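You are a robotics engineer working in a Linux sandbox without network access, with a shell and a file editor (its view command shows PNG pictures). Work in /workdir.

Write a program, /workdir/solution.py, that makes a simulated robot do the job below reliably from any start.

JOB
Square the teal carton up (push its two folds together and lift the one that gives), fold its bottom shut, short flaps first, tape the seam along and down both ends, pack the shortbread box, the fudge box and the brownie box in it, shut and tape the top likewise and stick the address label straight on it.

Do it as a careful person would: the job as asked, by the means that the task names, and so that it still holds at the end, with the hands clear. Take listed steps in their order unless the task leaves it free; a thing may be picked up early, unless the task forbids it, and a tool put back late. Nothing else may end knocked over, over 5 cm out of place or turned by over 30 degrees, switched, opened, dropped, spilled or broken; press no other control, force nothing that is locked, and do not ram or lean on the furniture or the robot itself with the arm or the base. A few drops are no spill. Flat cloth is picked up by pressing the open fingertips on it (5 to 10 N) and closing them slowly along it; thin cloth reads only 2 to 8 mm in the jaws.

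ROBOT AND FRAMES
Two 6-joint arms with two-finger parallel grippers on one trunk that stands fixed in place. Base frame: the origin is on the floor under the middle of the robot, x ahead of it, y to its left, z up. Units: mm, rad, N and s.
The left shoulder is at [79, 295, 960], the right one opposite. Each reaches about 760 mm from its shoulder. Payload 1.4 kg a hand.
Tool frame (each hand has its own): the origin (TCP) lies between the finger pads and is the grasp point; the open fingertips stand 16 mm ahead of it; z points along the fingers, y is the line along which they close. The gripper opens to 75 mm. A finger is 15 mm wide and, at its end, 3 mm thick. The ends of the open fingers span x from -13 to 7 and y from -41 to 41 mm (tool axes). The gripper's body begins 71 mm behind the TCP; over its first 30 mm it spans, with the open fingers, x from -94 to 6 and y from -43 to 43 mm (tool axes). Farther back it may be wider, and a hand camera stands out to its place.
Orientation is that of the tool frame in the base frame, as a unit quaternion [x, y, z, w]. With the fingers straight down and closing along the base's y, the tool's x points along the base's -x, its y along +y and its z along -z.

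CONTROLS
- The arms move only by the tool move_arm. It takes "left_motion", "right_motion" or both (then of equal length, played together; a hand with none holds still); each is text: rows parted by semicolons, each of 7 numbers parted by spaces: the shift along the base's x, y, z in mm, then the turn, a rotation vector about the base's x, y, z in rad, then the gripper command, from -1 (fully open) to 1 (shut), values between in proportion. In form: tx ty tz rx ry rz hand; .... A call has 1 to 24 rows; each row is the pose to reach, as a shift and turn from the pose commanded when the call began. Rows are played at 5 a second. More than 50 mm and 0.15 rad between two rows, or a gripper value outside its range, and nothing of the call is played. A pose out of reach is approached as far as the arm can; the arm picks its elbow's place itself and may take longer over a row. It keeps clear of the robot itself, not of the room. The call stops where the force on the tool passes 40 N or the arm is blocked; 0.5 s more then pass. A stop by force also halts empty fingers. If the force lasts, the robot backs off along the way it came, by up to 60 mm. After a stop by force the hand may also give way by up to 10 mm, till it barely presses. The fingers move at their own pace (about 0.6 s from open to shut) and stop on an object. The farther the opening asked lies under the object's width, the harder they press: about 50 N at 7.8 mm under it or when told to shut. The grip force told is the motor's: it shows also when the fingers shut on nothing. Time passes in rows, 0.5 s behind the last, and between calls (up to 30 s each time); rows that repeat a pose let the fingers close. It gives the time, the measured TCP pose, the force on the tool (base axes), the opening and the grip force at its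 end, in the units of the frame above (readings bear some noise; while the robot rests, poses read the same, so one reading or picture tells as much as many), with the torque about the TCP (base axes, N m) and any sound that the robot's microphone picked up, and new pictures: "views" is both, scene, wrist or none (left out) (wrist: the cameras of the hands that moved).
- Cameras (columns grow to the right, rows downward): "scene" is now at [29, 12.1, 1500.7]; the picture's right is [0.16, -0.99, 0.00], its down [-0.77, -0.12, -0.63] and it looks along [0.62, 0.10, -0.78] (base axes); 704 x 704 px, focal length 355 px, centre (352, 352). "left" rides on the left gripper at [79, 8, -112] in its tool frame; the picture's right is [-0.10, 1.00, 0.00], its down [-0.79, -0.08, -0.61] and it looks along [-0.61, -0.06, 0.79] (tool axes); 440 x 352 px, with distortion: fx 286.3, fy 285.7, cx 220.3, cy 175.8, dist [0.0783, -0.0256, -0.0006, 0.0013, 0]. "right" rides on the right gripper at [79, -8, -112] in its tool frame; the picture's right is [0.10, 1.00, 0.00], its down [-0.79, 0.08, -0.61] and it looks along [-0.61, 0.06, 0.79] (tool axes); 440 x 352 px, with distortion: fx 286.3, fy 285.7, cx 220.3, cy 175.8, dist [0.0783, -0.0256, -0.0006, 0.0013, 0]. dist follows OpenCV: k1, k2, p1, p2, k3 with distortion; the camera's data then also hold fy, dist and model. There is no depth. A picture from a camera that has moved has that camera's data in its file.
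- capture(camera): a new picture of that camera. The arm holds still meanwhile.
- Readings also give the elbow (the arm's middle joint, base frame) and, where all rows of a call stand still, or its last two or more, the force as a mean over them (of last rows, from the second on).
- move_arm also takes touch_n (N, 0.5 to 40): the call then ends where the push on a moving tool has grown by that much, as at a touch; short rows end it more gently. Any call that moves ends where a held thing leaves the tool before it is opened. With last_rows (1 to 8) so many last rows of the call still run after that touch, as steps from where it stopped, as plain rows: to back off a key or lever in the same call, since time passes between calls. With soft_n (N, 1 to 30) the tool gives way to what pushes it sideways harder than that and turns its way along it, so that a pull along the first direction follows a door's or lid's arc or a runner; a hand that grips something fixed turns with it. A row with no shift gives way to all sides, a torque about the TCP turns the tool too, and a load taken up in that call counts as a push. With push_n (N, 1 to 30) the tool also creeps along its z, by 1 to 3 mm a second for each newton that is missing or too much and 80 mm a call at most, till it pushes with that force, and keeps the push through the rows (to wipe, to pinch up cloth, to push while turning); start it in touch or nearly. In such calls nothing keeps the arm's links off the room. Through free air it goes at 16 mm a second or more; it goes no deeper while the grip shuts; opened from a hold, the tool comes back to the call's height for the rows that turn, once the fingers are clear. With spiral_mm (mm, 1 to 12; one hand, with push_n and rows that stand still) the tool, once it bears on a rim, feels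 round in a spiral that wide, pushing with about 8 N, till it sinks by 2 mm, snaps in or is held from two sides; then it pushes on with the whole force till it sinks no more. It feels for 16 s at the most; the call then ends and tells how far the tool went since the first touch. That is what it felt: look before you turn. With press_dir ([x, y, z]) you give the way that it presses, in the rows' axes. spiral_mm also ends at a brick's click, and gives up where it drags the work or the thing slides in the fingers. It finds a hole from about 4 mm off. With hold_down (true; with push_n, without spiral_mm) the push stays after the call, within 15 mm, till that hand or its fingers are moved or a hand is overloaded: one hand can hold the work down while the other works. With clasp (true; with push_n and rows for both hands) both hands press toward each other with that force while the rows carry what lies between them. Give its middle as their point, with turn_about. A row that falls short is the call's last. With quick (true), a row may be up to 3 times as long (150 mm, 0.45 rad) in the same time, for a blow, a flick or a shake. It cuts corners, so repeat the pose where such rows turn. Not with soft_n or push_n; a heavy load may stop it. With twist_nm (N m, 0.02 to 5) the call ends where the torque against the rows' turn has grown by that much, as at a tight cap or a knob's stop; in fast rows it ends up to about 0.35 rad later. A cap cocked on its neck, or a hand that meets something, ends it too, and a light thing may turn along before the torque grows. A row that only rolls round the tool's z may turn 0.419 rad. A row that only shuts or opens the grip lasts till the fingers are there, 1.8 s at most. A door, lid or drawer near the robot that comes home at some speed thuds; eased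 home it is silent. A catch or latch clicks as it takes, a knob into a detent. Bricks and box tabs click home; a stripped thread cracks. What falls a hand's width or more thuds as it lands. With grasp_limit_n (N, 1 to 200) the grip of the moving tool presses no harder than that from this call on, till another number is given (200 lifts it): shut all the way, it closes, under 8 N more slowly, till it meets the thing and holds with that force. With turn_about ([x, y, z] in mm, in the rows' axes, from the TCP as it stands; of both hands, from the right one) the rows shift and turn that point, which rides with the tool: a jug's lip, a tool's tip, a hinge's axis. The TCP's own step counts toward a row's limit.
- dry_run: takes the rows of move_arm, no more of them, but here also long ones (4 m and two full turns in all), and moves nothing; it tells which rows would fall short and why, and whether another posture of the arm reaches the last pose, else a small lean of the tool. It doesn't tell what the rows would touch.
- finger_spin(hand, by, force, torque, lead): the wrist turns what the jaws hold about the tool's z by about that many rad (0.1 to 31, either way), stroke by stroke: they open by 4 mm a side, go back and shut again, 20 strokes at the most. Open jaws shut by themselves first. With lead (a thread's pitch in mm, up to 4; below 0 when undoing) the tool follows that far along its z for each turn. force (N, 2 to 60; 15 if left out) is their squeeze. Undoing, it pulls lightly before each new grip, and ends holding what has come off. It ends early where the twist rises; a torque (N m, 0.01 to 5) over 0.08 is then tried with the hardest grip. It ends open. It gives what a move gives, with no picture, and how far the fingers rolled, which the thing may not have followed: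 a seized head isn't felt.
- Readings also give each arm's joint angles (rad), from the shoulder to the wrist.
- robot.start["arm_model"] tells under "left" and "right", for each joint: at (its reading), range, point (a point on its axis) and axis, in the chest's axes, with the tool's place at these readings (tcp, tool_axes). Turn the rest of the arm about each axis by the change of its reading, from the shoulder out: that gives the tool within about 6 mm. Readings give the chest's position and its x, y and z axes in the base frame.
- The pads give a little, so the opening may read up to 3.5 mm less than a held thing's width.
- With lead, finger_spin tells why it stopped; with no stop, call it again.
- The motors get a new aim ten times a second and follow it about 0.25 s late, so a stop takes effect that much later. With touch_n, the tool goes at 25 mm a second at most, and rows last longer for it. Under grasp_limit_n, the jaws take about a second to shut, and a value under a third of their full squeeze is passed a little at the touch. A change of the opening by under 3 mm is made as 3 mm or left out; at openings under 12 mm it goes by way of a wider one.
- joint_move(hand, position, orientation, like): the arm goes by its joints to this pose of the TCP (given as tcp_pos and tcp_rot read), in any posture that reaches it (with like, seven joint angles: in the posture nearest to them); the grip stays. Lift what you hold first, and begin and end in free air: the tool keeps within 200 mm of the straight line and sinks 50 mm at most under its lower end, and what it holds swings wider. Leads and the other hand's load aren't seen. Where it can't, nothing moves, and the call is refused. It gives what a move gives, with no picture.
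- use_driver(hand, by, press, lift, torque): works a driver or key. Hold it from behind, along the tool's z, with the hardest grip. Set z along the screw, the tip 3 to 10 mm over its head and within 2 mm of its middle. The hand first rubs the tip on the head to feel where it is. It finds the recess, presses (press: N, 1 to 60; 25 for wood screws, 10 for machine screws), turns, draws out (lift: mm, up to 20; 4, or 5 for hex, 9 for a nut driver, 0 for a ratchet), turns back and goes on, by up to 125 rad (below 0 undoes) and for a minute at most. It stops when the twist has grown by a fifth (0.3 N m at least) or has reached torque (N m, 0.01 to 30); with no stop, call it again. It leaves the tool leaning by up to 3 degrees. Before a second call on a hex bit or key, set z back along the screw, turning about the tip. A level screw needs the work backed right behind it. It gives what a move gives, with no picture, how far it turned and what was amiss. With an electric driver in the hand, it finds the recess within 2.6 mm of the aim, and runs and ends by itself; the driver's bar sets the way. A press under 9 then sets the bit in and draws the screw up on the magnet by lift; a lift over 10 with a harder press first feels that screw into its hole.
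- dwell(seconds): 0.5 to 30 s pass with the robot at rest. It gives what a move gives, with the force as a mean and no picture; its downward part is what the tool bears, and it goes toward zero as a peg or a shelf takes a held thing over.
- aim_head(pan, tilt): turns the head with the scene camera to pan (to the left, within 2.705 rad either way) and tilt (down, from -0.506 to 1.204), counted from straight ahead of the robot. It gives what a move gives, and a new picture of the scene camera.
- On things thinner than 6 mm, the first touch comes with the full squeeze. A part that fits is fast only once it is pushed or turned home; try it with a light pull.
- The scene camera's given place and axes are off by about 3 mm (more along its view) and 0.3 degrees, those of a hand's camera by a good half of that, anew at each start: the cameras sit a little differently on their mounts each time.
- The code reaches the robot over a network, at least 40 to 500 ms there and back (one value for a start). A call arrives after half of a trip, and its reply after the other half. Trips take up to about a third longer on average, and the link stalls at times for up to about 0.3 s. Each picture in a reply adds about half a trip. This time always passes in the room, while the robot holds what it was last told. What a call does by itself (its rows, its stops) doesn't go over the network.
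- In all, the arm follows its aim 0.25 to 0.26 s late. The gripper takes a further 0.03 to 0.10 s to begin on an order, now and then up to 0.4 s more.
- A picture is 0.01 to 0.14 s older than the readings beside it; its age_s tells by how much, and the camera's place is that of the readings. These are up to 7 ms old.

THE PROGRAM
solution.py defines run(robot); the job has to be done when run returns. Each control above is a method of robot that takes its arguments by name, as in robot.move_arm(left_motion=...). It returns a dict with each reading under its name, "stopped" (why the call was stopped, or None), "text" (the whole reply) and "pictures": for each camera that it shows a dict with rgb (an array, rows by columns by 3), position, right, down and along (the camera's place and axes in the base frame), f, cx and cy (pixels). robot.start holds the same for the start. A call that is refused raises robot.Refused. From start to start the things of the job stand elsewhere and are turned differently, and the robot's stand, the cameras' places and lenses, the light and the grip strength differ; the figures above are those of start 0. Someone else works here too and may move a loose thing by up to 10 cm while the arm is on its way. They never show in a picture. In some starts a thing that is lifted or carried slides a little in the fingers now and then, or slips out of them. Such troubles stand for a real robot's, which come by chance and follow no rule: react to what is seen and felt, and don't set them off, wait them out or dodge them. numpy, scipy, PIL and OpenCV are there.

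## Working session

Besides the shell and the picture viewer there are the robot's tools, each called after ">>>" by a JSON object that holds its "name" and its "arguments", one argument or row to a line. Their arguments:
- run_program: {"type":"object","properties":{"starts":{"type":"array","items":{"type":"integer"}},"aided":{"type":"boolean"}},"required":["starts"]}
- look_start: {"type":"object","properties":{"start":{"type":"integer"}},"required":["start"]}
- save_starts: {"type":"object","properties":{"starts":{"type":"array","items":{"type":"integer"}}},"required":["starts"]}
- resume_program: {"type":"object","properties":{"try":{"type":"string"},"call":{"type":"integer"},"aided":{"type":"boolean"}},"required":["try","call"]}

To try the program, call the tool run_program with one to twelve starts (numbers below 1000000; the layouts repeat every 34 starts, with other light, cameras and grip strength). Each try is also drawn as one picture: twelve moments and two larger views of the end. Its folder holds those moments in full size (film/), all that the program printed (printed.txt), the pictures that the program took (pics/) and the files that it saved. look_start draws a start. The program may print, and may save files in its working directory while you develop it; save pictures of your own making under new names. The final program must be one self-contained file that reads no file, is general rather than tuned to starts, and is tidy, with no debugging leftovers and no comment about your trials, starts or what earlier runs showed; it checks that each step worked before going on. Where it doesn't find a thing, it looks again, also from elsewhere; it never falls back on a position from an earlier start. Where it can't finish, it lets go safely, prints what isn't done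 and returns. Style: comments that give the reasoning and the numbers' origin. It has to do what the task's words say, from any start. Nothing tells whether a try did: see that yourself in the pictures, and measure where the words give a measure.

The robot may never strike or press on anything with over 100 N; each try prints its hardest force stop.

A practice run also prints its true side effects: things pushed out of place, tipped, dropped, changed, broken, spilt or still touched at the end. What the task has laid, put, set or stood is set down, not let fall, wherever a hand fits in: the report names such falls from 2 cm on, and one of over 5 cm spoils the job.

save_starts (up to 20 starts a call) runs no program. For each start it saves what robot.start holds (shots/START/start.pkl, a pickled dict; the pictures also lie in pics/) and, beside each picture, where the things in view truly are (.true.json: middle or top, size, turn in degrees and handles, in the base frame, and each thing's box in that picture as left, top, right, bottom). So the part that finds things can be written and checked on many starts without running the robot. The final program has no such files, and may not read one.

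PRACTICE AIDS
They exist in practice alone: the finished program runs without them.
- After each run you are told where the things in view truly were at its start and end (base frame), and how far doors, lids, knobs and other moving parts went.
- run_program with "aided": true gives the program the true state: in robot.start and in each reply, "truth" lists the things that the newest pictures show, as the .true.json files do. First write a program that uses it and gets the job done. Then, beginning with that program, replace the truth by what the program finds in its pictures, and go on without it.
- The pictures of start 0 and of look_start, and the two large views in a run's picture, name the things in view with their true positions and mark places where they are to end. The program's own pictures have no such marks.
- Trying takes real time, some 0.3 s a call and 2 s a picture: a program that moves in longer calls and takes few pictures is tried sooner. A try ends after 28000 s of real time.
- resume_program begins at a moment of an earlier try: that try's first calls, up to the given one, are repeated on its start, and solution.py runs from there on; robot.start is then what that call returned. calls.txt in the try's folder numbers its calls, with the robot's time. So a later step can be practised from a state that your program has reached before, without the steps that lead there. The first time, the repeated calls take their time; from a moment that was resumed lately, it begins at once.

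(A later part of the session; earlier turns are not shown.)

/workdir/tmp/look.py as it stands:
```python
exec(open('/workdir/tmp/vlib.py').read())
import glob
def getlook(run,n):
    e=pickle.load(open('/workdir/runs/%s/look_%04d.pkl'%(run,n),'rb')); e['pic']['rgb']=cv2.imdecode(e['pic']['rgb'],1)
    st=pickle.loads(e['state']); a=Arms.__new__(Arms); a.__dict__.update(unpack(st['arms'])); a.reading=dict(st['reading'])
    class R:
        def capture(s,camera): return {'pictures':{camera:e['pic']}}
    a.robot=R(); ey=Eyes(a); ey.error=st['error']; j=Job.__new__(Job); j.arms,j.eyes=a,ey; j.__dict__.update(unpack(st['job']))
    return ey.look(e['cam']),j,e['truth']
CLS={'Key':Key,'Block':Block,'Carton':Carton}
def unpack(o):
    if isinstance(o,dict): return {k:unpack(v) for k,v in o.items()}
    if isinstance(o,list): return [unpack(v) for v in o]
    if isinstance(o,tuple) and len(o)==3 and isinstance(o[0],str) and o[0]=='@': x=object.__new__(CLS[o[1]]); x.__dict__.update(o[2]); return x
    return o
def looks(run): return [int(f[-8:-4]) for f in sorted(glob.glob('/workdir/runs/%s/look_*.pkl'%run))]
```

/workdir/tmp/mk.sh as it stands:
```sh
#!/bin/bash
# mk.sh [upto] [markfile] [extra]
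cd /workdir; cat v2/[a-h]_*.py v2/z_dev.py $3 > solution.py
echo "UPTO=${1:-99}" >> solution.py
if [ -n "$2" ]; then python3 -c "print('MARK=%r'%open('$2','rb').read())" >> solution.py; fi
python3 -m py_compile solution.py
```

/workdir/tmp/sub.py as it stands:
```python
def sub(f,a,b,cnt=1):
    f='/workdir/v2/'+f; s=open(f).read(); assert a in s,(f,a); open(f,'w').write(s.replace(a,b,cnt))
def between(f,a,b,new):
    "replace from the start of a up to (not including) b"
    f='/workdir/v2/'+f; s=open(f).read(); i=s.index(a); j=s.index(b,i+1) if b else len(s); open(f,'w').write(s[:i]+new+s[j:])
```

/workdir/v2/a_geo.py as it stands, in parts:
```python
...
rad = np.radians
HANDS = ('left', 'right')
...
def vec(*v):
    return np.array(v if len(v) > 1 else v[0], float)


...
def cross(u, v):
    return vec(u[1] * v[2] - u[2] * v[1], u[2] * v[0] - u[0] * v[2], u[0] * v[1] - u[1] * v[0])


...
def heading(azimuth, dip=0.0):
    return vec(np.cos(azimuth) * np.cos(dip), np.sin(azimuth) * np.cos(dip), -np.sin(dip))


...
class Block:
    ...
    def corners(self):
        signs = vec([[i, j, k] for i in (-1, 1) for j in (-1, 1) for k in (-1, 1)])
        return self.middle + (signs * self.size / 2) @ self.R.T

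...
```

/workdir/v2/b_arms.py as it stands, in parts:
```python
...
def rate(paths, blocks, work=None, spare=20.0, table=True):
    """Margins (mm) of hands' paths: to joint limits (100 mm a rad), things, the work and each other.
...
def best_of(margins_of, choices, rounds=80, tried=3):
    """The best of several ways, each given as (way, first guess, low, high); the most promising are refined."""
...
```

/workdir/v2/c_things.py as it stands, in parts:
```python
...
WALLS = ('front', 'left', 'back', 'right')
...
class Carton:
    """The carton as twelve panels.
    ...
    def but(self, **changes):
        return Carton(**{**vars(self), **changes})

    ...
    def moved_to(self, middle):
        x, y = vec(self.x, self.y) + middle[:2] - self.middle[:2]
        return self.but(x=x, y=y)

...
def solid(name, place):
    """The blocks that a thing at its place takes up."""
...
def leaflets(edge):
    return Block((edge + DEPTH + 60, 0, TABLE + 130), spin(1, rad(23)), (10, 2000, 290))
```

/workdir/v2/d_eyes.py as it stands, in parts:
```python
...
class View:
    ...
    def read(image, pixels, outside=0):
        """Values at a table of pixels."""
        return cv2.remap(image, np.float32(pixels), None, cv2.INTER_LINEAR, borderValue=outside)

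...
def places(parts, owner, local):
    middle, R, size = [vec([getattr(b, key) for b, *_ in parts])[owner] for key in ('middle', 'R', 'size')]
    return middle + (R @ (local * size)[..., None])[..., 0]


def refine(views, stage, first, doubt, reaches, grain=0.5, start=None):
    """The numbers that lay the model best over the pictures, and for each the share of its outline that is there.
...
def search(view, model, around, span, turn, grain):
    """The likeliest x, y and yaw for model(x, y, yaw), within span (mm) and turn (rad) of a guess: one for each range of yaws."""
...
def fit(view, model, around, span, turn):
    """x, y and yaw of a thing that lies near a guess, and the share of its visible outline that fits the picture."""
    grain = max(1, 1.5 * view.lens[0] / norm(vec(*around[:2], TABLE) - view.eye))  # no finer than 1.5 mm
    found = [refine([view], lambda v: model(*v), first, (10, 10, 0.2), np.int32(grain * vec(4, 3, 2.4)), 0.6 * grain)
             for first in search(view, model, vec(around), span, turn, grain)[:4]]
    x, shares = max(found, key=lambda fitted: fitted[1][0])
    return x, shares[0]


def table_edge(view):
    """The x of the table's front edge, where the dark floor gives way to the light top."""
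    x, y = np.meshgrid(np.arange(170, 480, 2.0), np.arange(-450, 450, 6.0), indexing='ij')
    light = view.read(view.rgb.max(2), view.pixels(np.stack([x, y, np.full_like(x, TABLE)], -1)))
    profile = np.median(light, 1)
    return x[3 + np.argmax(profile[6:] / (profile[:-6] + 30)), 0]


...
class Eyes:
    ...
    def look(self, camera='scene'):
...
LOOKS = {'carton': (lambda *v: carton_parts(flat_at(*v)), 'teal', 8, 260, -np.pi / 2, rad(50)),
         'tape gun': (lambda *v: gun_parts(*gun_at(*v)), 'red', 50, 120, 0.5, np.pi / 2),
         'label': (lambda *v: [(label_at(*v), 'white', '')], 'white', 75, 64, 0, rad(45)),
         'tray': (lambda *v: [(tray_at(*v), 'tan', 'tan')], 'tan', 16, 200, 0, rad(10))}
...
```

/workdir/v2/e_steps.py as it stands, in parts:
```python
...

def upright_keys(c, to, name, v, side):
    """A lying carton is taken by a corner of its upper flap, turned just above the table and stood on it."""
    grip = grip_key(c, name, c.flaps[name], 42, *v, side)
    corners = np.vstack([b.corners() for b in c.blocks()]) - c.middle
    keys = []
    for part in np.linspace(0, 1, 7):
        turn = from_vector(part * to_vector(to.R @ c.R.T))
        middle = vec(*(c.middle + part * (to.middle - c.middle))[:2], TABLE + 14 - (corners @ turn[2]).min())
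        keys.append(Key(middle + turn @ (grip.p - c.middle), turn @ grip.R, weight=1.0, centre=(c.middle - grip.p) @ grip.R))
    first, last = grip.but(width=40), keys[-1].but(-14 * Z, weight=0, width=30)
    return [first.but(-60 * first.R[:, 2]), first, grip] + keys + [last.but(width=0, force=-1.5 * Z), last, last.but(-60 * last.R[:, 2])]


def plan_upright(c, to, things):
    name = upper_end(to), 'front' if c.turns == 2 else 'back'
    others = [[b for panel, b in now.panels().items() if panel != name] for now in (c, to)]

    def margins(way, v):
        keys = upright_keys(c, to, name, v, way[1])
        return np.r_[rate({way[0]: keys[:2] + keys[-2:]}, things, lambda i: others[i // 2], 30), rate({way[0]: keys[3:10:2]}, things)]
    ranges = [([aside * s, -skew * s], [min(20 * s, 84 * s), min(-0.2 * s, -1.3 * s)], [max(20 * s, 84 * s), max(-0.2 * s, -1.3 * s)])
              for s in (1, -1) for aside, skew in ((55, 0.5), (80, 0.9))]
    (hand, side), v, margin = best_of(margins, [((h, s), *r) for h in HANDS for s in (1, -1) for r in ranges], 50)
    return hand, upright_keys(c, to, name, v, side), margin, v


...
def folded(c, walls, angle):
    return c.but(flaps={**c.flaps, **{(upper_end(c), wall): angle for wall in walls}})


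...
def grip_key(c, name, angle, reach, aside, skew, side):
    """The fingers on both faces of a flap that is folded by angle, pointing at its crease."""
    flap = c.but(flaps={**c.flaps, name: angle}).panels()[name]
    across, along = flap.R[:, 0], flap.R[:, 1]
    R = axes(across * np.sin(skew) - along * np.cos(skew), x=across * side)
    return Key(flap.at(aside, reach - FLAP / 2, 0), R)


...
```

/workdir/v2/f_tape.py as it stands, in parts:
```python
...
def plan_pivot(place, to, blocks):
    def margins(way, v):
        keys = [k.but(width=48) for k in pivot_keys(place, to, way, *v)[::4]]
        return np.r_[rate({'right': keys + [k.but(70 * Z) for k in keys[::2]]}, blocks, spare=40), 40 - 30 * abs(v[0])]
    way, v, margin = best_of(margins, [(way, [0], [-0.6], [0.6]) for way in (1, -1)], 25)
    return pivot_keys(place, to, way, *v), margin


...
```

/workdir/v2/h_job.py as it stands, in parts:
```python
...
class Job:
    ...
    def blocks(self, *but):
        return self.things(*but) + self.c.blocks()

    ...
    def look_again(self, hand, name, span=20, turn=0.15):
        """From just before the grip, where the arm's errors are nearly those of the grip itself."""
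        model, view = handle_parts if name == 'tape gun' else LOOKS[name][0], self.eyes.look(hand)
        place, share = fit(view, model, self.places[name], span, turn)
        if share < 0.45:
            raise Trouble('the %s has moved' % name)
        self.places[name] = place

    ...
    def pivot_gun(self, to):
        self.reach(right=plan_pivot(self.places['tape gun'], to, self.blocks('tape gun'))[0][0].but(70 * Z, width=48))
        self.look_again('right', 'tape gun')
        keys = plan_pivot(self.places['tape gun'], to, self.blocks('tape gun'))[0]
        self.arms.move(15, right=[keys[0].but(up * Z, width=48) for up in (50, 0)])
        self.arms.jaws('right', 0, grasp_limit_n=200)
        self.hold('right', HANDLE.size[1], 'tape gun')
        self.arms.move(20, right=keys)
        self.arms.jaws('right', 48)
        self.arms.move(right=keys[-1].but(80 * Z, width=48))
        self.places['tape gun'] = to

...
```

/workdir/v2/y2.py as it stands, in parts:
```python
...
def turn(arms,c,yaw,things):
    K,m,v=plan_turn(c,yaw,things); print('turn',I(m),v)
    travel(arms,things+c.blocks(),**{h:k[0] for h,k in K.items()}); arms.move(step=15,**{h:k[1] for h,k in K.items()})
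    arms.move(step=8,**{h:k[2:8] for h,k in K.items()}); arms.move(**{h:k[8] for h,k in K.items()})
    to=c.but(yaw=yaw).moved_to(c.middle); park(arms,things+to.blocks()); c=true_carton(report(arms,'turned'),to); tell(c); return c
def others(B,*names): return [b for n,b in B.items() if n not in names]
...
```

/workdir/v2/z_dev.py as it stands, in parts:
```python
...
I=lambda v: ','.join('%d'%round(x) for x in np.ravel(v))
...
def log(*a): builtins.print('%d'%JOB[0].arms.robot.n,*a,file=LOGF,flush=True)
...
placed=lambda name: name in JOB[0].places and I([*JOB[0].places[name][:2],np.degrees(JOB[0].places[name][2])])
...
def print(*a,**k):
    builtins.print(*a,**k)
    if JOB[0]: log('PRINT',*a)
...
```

View /workdir/tmp/s.png

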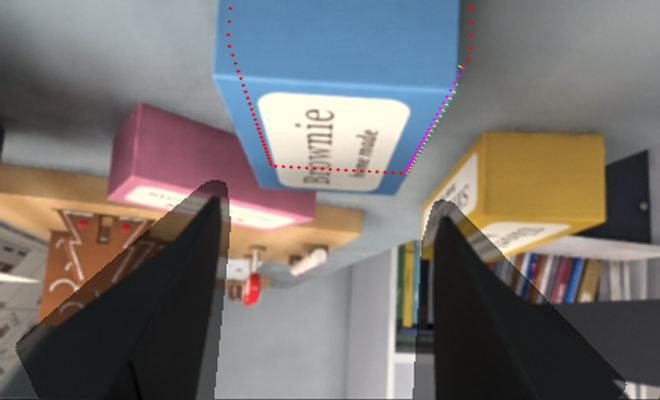

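```bash
cd /workdir; python3 - <<'EOF'
exec(open('tmp/sub.py').read())
between('e_steps.py',"def upright_keys","    corners = np.vstack([b.corners() for b in c.blocks()]) - c.middle",'''def upright_keys(c, to, name, v, side):
    """A lying carton is taken by a corner of its upper flap, turned just above the table and stood on it.

    A level hand would have its wrist on the robot's plate, so it begins with a part of the turn.
    """
    aside, skew, begun = v
    grip = grip_key(c, name, c.flaps[name], 44, aside, skew, side)
''')
sub('e_steps.py',"    for part in np.linspace(0, 1, 7):\n        turn","    for part in np.linspace(begun, 1, 7):\n        turn")
sub('e_steps.py',"""    first, last = grip.but(width=40), keys[-1].but(-14 * Z, weight=0, width=30)
    return [first.but(-60 * first.R[:, 2]), first, grip] + keys""","""    first, last = grip.but(R=keys[0].R, width=50), keys[-1].but(-14 * Z, weight=0, width=30)
    return [first.but(-55 * grip.R[:, 2]), first, first.but(8 * Z, width=0)] + keys""")
between('e_steps.py',"        return np.r_[rate({way[0]: keys[:2] + keys[-2:]}","    (hand, side), v, margin = best_of(margins, [((h, s), *r) for h in HANDS for s in (1, -1) for r in ranges], 50)",'''        return np.r_[rate({way[0]: keys[:2] + keys[-2:]}, things, lambda i: others[i // 2], 30), rate({way[0]: keys[3:10:2]}, things), 45 - 100 * v[2]]
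    ranges = [([aside * s, -skew * s, 0.15], [min(20 * s, 84 * s), min(-0.2 * s, -1.3 * s), 0], [max(20 * s, 84 * s), max(-0.2 * s, -1.3 * s), 0.24])
              for s in (1, -1) for aside, skew in ((55, 0.5), (80, 0.9))]
''')
between('d_eyes.py',"    found = [refine([view], lambda v: model(*v), first","def table_edge",'''
    def stage(v):  # a flat view also shows by how much its camera's height is off
        return [(block.placed(v[3] * Z, np.eye(3)), *colours) for block, *colours in model(*v[:3])]
    found = [refine([view], stage, np.r_[first, 0], (10, 10, 0.2, 1.5), np.int32(grain * vec(5, 3, 2.4)), 0.6 * grain)
             for first in search(view, model, vec(around), span, turn, grain)[:4]]
    x, shares = max(found, key=lambda fitted: fitted[1][0])
    return x[:3], shares[0]


''')
sub('h_job.py',"""        self.look_again('right', 'tape gun')
        keys = plan_pivot(self.places['tape gun'], to""","""        before = self.places['tape gun']
        self.look_again('right', 'tape gun')
        # The handle's ends hardly show from here, so only what is seen across it counts.
        along = heading(before[2])
        self.places['tape gun'] -= ((self.places['tape gun'] - before) @ along) * along
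        keys = plan_pivot(self.places['tape gun'], to""")
EOF
cat > tmp/t.py <<'EOF'
exec(open('/workdir/tmp/look.py').read())
for r in ('077_start24','077_start11','077_start8','077_start13'):
  for l in open('runs/%s/log.txt'%r):
    w=l.split()
    if w[1]=='again' and w[3]!='tape':
        n=int(w[0]); name=w[3]+' box'; v,j,T=getlook(r,n); p,s=fit(v,LOOKS[name][0],j.places[name],25,0.2); print(w[2][0],w[5],'>',I(p*(1,1,57.3)),'%.2f'%s,end=' | ')
  print()
for st in ((470,-130),(450,-160),(485,-185),(470,-80)):
    c=Carton(0,0,rad(-55),1,np.pi/2); c=folded(c,WALLS,np.pi/2).moved_to(vec(*st)+(15,5)); th=[leaflets(st[0]-260)]+solid('label',(st[0]+40,st[1]+205,0))+solid('tape gun',(st[0]-20,st[1]-300,1))
    to=c.but(turns=2).moved_to(vec(*st,0)+25*cross(Z,c.R[:,0]))
    h,k,m,v=plan_upright(to,to.but(turns=3).moved_to(vec(*st)),th); print('  ',h,I(m),v)
EOF
OMP_NUM_THREADS=1 python3 tmp/t.py
```

```text
r 652,-135,-85 > 651,-137,-85 0.85 | l 447,129,-78 > 447,129,-79 1.00 | l 447,130,-79 > 447,130,-79 1.00 | l 449,145,-80 > 449,145,-80 1.00 | l 334,221,-77 > 334,219,-77 1.00 | l 351,79,-60 > 351,78,-60 1.00 | r 354,78,-60 > 353,78,-60 1.00 | l 478,232,-25 > 479,232,-25 1.00 | l 347,124,-21 > 347,124,-21 1.00 | r 352,124,-21 > 352,124,-21 0.83 | 
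l 309,119,-28 > 309,118,-28 1.00 | l 279,156,-40 > 279,155,-40 1.00 | r 551,46,87 > 551,46,87 0.68 | r 376,159,3 > 376,158,1 0.66 | 
r 533,4,-4 > 532,4,-4 0.77 | 
r 400,-40,-17 > 400,-40,-17 0.53 | r 252,20,140 > 253,20,140 1.00 | r 556,-170,-91 > 556,-170,-91 1.00 | r 520,-167,-89 > 520,-167,-90 0.99 | r 249,-524,62 > 249,-524,62 0.89 | 
   left 28,29,113,17,125,52,60,127,111,24 [60.53 -1.17  0.21]
   left 29,19,101,15,125,55,49,115,111,21 [56.98 -1.25  0.24]
   left 33,28,104,16,125,57,62,118,110,22 [84.   -1.23  0.23]
   left 52,25,128,29,125,67,57,167,114,29 [20.   -0.92  0.16]
```

```bash
cd /workdir; tmp/mk.sh
```

```text
(no output)
```

>>> {"name": "run_program", "arguments": {
  "starts": [24,11,8,13],
  "aided": true
}}

```text
start 24: the program ran to its end; ended at 781 s after 289 calls; force stops 0; side effects: oc carton back top is still touched; picture: runs/079_start24/film.png
truly, at the start (base frame, mm): teal carton middle [475.0, -55.0, 742.0], turned -90.0 degrees; shortbread box middle [335.0, 226.0, 759.0], turned 105.0 degrees; teal carton inside top [430.0, -55.0, 818.0], turned -90.0 degrees; fudge box middle [483.0, 241.0, 756.0], turned 157.0 degrees; brownie box middle [641.0, -105.0, 758.0], turned -86.0 degrees; address label middle [593.0, 195.0, 815.0], turned -90.0 degrees; teal carton back bottom flap middle [386.0, -205.0, 751.0], turned to 0.0 degrees (shut 90.0, open 0.0); teal carton front bottom flap middle [386.0, -55.0, 742.0], turned to 0.0 degrees (shut 90.0, open 0.0); teal carton left bottom flap middle [390.0, -25.0, 748.0], turned to 0.0 degrees (shut 90.0, open 0.0); teal carton back wall middle [475.0, -205.0, 751.0], turned to 178.0 degrees (shut 90.0, open 0.0); swirl lollipop middle [448.0, 408.0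, 779.0], turned -90.0 degrees; peppermint stick middle [401.0, 408.0, 772.0], turned 0.0 degrees; teal carton left wall middle [475.0, -25.0, 748.0], turned to 2.0 degrees (shut 90.0, open 0.0); teal carton back top flap middle [564.0, -205.0, 751.0], turned to 0.0 degrees (shut 90.0, open 0.0); green-dotted tree biscuit middle [555.0, 386.0, 783.0], turned 0.0 degrees; label feeder middle [631.0, 195.0, 777.0], turned -90.0 degrees
truly, at the end (base frame, mm): teal carton middle [557.0, -126.0, 742.0], turned 146.0 degrees; shortbread box middle [335.0, 226.0, 759.0], turned 105.0 degrees; teal carton inside top [582.0, -89.0, 819.0], turned 146.0 degrees; fudge box middle [483.0, 241.0, 756.0], turned 157.0 degrees; brownie box middle [415.0, 125.0, 758.0], turned -177.0 degrees; address label middle [593.0, 195.0, 815.0], turned -90.0 degrees; teal carton back top flap middle [506.0, -199.0, 893.0], turned to 3.1 degrees (shut 90.0, open 0.0); teal carton back wall middle [555.0, -125.0, 895.0], turned to 90.7 degrees (shut 90.0, open 0.0); teal carton left top flap middle [597.0, -256.0, 819.0], turned to 0.2 degrees (shut 90.0, open 0.0); teal carton left wall middle [645.0, -186.0, 819.0], turned to 89.3 degrees (shut 90.0, open 0.0); teal carton back bottom flap middle [584.0, -84.0, 857.0], turned to 90.2 degrees (shut 90.0, open 0.0); teal carton left bottom flap middle [639.0, -126.0, 818.0], turned to 89.9 degrees (shut 90.0, open 0.0); teal carton front top flap middle [507.0, -200.0, 743.0], turned to 1.3 degrees (shut 90.0, open 0.0); teal carton front bottom flap middle [585.0, -84.0, 780.0], turned to 90.2 degrees (shut 90.0, open 0.0); red tape gun middle [447.0, -437.0, 769.0], turned 52.0 degrees; carton leaflet middle [789.0, -80.0, 873.0], turned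 -90.0 degrees
truly, parts that move: teal carton back bottom flap turns from 90 (shut) to 0 (open) degrees: 0 at the start, -57.8 to 90.3 on the way, 90.2 at the end; teal carton front bottom flap turns from 90 (shut) to 0 (open) degrees: 0 at the start, 0 to 90.4 on the way, 90.2 at the end; teal carton left bottom flap turns from 90 (shut) to 0 (open) degrees: 0 at the start, 0 to 148.5 on the way, 89.9 at the end; teal carton back wall turns from 90 (shut) to 0 (open) degrees: 178 at the start, 45 to 178 on the way, 90.7 at the end; teal carton left wall turns from 90 (shut) to 0 (open) degrees: 2 at the start, 2 to 135 on the way, 89.3 at the end; teal carton back top flap turns from 90 (shut) to 0 (open) degrees: 0 at the start, -3.7 to 7.9 on the way, 3.1 at the end; teal carton left top flap turns from 90 (shut) to 0 (open) degrees: 0 at the start, -0.5 to 0.3 on the way, 0.2 at the end; teal carton front top flap turns from 90 (shut) to 0 (open) degrees: 0 at the start, 0 to 5.3 on the way, 1.3 at the end
trying again: the brownie box has moved
trying again: the flap is not in the jaws
trying again: the flap is not in the jaws
trying again: the flap is not in the jaws
TROUBLE Trouble('the flap is not in the jaws') [('pack', 2282), ('centre', 2043), ('grip_flap', 2034), ('hold', 1732)]
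1:77 2:92 3:133 4:193 5:256 6:265

start 11: the program ran to its end; ended at 666 s after 243 calls; force stops 0; side effects: oc carton front bottom is still touched; oc gun is still touched; oc gun does not stay where it was left; picture: runs/079_start11/film.png
truly, at the start (base frame, mm): teal carton middle [329.0, -72.0, 742.0], turned -82.0 degrees; shortbread box middle [334.0, 248.0, 759.0], turned 162.0 degrees; teal carton inside top [285.0, -78.0, 818.0], turned -82.0 degrees; fudge box middle [319.0, 116.0, 756.0], turned -28.0 degrees; brownie box middle [558.0, 38.0, 758.0], turned -93.0 degrees; address label middle [509.0, 215.0, 815.0], turned -81.0 degrees; swirl lollipop middle [348.0, 468.0, 779.0], turned -90.0 degrees; swirl lollipop middle [348.0, 408.0, 779.0], turned -90.0 degrees; peppermint stick middle [301.0, 408.0, 772.0], turned 0.0 degrees; gingerbread roof middle [455.0, 474.0, 792.0], turned 0.0 degrees; gingerbread roof middle [455.0, 430.0, 792.0], turned 0.0 degrees; biscuit holder middle [410.0, 408.0, 755.0], turned -90.0 degrees; teal carton left bottom flap middle [241.0, -54.0, 748.0], turned to 0.0 degrees (shut 90.0, open 0.0); green-dotted tree biscuit middle [455.0, 386.0, 783.0], turned 0.0 degrees; teal carton front bottom flap middle [242.0, -84.0, 742.0], turned to 0.0 degrees (shut 90.0, open 0.0); grooved board middle [430.0, 680.0, 748.0], turned -90.0 degrees
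truly, at the end (base frame, mm): teal carton middle [525.0, -47.0, 866.0], turned 122.0 degrees; shortbread box middle [334.0, 248.0, 759.0], turned 162.0 degrees; fudge box middle [290.0, 156.0, 756.0], turned -41.0 degrees; address label middle [509.0, 215.0, 815.0], turned -81.0 degrees; red tape gun middle [361.0, 78.0, 1050.0], turned -57.0 degrees; teal carton front bottom flap middle [493.0, -67.0, 917.0], turned to 90.3 degrees (shut 90.0, open 0.0); teal carton back bottom flap middle [428.0, -109.0, 917.0], turned to 90.3 degrees (shut 90.0, open 0.0); teal carton left bottom flap middle [497.0, -146.0, 913.0], turned to 90.0 degrees (shut 90.0, open 0.0); teal carton front top flap middle [525.0, -47.0, 778.0], turned to 1.5 degrees (shut 90.0, open 0.0); teal carton back wall middle [396.0, -129.0, 866.0], turned to 90.1 degrees (shut 90.0, open 0.0); teal carton left wall middle [518.0, -178.0, 866.0], turned to 89.9 degrees (shut 90.0, open 0.0); teal carton back top flap middle [396.0, -129.0, 778.0], turned to 0.9 degrees (shut 90.0, open 0.0); teal carton left top flap middle [518.0, -178.0, 782.0], turned to -0.2 degrees (shut 90.0, open 0.0); label feeder middle [546.0, 221.0, 777.0], turned -81.0 degrees; carton leaflet middle [724.0, -95.0, 873.0], turned -86.0 degrees; green-dotted tree biscuit middle [455.0, 386.0, 783.0], turned 0.0 degrees
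truly, parts that move: teal carton left bottom flap turns from 90 (shut) to 0 (open) degrees: 0 at the start, 0 to 142 on the way, 90 at the end; teal carton front bottom flap turns from 90 (shut) to 0 (open) degrees: 0 at the start, 0 to 90.3 on the way, 90.3 at the end; teal carton left wall turns from 90 (shut) to 0 (open) degrees: 2 at the start, 2 to 135 on the way, 89.9 at the end; teal carton left top flap turns from 90 (shut) to 0 (open) degrees: 0 at the start, -0.2 to 0.3 on the way, -0.2 at the end; teal carton front top flap turns from 90 (shut) to 0 (open) degrees: 0 at the start, 0 to 2.7 on the way, 1.5 at the end; teal carton back wall turns from 90 (shut) to 0 (open) degrees: 178 at the start, 45 to 178 on the way, 90.1 at the end; teal carton back bottom flap turns from 90 (shut) to 0 (open) degrees: 0 at the start, -47.1 to 90.3 on the way, 90.3 at the end; teal carton back top flap turns from 90 (shut) to 0 (open) degrees: 0 at the start, -1.7 to 1.3 on the way, 0.9 at the end
TROUBLE Trouble('right hand out of reach, approached as far as the arm can: row 1 (row 1: the arm would meet the other arm; short by 7.0 mm and 0.017 rad)') [('tape', 2212), ('run_tape', 2188), ('go', 1506), ('move', 316), ('play', 344)]
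1:75 2:102 3:143 4:202

start 8: the program ran to its end; ended at 590 s after 218 calls; force stops 2, the hardest at 60 N; side effects: none; picture: runs/079_start8/film.png
truly, at the start (base frame, mm): shortbread box middle [404.0, 90.0, 759.0], turned 107.0 degrees; teal carton inside top [480.0, -155.0, 818.0], turned -90.0 degrees; fudge box middle [537.0, 12.0, 756.0], turned 176.0 degrees; brownie box middle [710.0, -120.0, 758.0], turned -90.0 degrees; address label middle [643.0, 95.0, 815.0], turned -90.0 degrees; teal carton back bottom flap middle [436.0, -305.0, 751.0], turned to 0.0 degrees (shut 90.0, open 0.0); teal carton front bottom flap middle [436.0, -155.0, 742.0], turned to 0.0 degrees (shut 90.0, open 0.0); teal carton left bottom flap middle [440.0, -125.0, 748.0], turned to 0.0 degrees (shut 90.0, open 0.0); swirl lollipop middle [498.0, 368.0, 779.0], turned -90.0 degrees; peppermint stick middle [451.0, 308.0, 772.0], turned 0.0 degrees; swirl lollipop middle [498.0, 308.0, 779.0], turned -90.0 degrees; teal carton back wall middle [525.0, -305.0, 751.0], turned to 178.0 degrees (shut 90.0, open 0.0); teal carton left wall middle [525.0, -125.0, 748.0], turned to 2.0 degrees (shut 90.0, open 0.0); gingerbread roof middle [605.0, 374.0, 792.0], turned 0.0 degrees; biscuit holder middle [560.0, 308.0, 755.0], turned -90.0 degrees; teal carton back top flap middle [614.0, -305.0, 751.0], turned to 0.0 degrees (shut 90.0, open 0.0)
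truly, at the end (base frame, mm): teal carton middle [474.0, -141.0, 742.0], turned -89.0 degrees; shortbread box middle [404.0, 90.0, 759.0], turned 107.0 degrees; teal carton inside top [429.0, -142.0, 819.0], turned -89.0 degrees; brownie box middle [712.0, -120.0, 758.0], turned -89.0 degrees; address label middle [643.0, 95.0, 815.0], turned -90.0 degrees; teal carton front top flap middle [562.0, -139.0, 742.0], turned to -0.0 degrees (shut 90.0, open 0.0); teal carton left top flap middle [558.0, -109.0, 748.0], turned to 0.4 degrees (shut 90.0, open 0.0); carton leaflet middle [839.0, -180.0, 873.0], turned -90.0 degrees; teal carton back top flap middle [566.0, -289.0, 751.0], turned to 0.0 degrees (shut 90.0, open 0.0); teal carton left wall middle [473.0, -111.0, 748.0], turned to 2.0 degrees (shut 90.0, open 0.0); teal carton back wall middle [477.0, -291.0, 751.0], turned to 178.0 degrees (shut 90.0, open 0.0); label feeder middle [681.0, 95.0, 777.0], turned -90.0 degrees; teal carton left bottom flap middle [388.0, -113.0, 748.0], turned to 0.0 degrees (shut 90.0, open 0.0); teal carton front bottom flap middle [385.0, -144.0, 742.0], turned to 0.0 degrees (shut 90.0, open 0.0); teal carton back bottom flap middle [388.0, -293.0, 751.0], turned to 0.0 degrees (shut 90.0, open 0.0); teal carton right bottom flap middle [393.0, -323.0, 744.0], turned to -0.0 degrees (shut 90.0, open 0.0)
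truly, parts that move: teal carton back bottom flap turns from 90 (shut) to 0 (open) degrees: 0 at the start, 0 to 0 on the way, 0 at the end; teal carton front bottom flap turns from 90 (shut) to 0 (open) degrees: 0 at the start, 0 to 0 on the way, 0 at the end; teal carton left bottom flap turns from 90 (shut) to 0 (open) degrees: 0 at the start, 0 to 0 on the way, 0 at the end; teal carton back wall turns from 90 (shut) to 0 (open) degrees: 178 at the start, 178 to 178 on the way, 178 at the end; teal carton left wall turns from 90 (shut) to 0 (open) degrees: 2 at the start, 2 to 2 on the way, 2 at the end; teal carton back top flap turns from 90 (shut) to 0 (open) degrees: 0 at the start, 0 to 0 on the way, 0 at the end; teal carton left top flap turns from 90 (shut) to 0 (open) degrees: 0 at the start, 0 to 0.4 on the way, 0.4 at the end; teal carton front top flap turns from 90 (shut) to 0 (open) degrees: 0 at the start, 0 to 0 on the way, -0 at the end
trying again: stopped in row 6 (right hand): the force on the tool passed its limit at 60 N (the readings are from after the stop); the commanded pose is now the measured one
trying again: stopped in row 5 (right hand): the force on the tool passed its limit at 40 N (the readings are from after the stop); the commanded pose is now the measured one
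TROUBLE Trouble('there is no room for the carton') [('make_room', 1930)]
1:75

start 13: the program ran to its end; ended at 476 s after 205 calls; force stops 0; side effects: none; picture: runs/079_start13/film.png
truly, at the start (base frame, mm): teal carton middle [375.0, -205.0, 742.0], turned -90.0 degrees; shortbread box middle [329.0, 86.0, 759.0], turned -27.0 degrees; teal carton inside top [330.0, -205.0, 818.0], turned -90.0 degrees; fudge box middle [404.0, -41.0, 756.0], turned -17.0 degrees; brownie box middle [560.0, -170.0, 758.0], turned -90.0 degrees; address label middle [493.0, 45.0, 815.0], turned -90.0 degrees; teal carton front bottom flap middle [286.0, -205.0, 742.0], turned to 0.0 degrees (shut 90.0, open 0.0); teal carton left bottom flap middle [290.0, -175.0, 748.0], turned to 0.0 degrees (shut 90.0, open 0.0); teal carton left wall middle [375.0, -175.0, 748.0], turned to 2.0 degrees (shut 90.0, open 0.0); teal carton back bottom flap middle [286.0, -355.0, 751.0], turned to 0.0 degrees (shut 90.0, open 0.0); teal carton back wall middle [375.0, -355.0, 751.0], turned to 178.0 degrees (shut 90.0, open 0.0); swirl lollipop middle [348.0, 258.0, 779.0], turned -90.0 degrees; peppermint stick middle [301.0, 258.0, 772.0], turned 0.0 degrees; teal carton left top flap middle [460.0, -175.0, 748.0], turned to 0.0 degrees (shut 90.0, open 0.0); teal carton front top flap middle [464.0, -205.0, 742.0], turned to 0.0 degrees (shut 90.0, open 0.0); red-dotted tree biscuit middle [455.0, 192.0, 779.0], turned 0.0 degrees
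truly, at the end (base frame, mm): brownie box middle [504.0, 59.0, 834.0], turned 101.0 degrees; red tape gun middle [404.0, -578.0, 769.0], turned 5.0 degrees; teal carton back top flap middle [464.0, -355.0, 751.0], turned to 0.0 degrees (shut 90.0, open 0.0); teal carton back wall middle [375.0, -355.0, 751.0], turned to 178.0 degrees (shut 90.0, open 0.0); carton leaflet middle [689.0, -230.0, 873.0], turned -90.0 degrees
truly, parts that move: teal carton front bottom flap turns from 90 (shut) to 0 (open) degrees: 0 at the start, 0 to 0 on the way, 0 at the end; teal carton left bottom flap turns from 90 (shut) to 0 (open) degrees: 0 at the start, 0 to 0 on the way, 0 at the end; teal carton left wall turns from 90 (shut) to 0 (open) degrees: 2 at the start, 2 to 2 on the way, 2 at the end; teal carton back bottom flap turns from 90 (shut) to 0 (open) degrees: 0 at the start, 0 to 0 on the way, 0 at the end; teal carton back wall turns from 90 (shut) to 0 (open) degrees: 178 at the start, 178 to 178 on the way, 178 at the end; teal carton left top flap turns from 90 (shut) to 0 (open) degrees: 0 at the start, 0 to 0 on the way, 0 at the end; teal carton front top flap turns from 90 (shut) to 0 (open) degrees: 0 at the start, 0 to 0 on the way, 0 at the end; teal carton back top flap turns from 90 (shut) to 0 (open) degrees: 0 at the start, 0 to 0 on the way, 0 at the end
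trying again: the fudge box was not found
trying again: the brownie box has moved
TROUBLE Trouble('the brownie box was not found') [('make_room', 1929), ('locate', 1763)]
1:157
```

```bash
cd /workdir; ls; wc -l v2/[a-h]_*.py v2/z_dev.py; ls runs | tail -8
```

```text
__pycache__
pics
runs
shots
solution.py
src
start0
tmp
v2
v2_old
   195 v2/a_geo.py
   317 v2/b_arms.py
   132 v2/c_things.py
   402 v2/d_eyes.py
   334 v2/e_steps.py
   181 v2/f_tape.py
   109 v2/g_pack.py
   651 v2/h_job.py
   105 v2/z_dev.py
  2426 total
077_start13
077_start24
077_start8
078_start24
079_start11
079_start13
079_start24
079_start8
```

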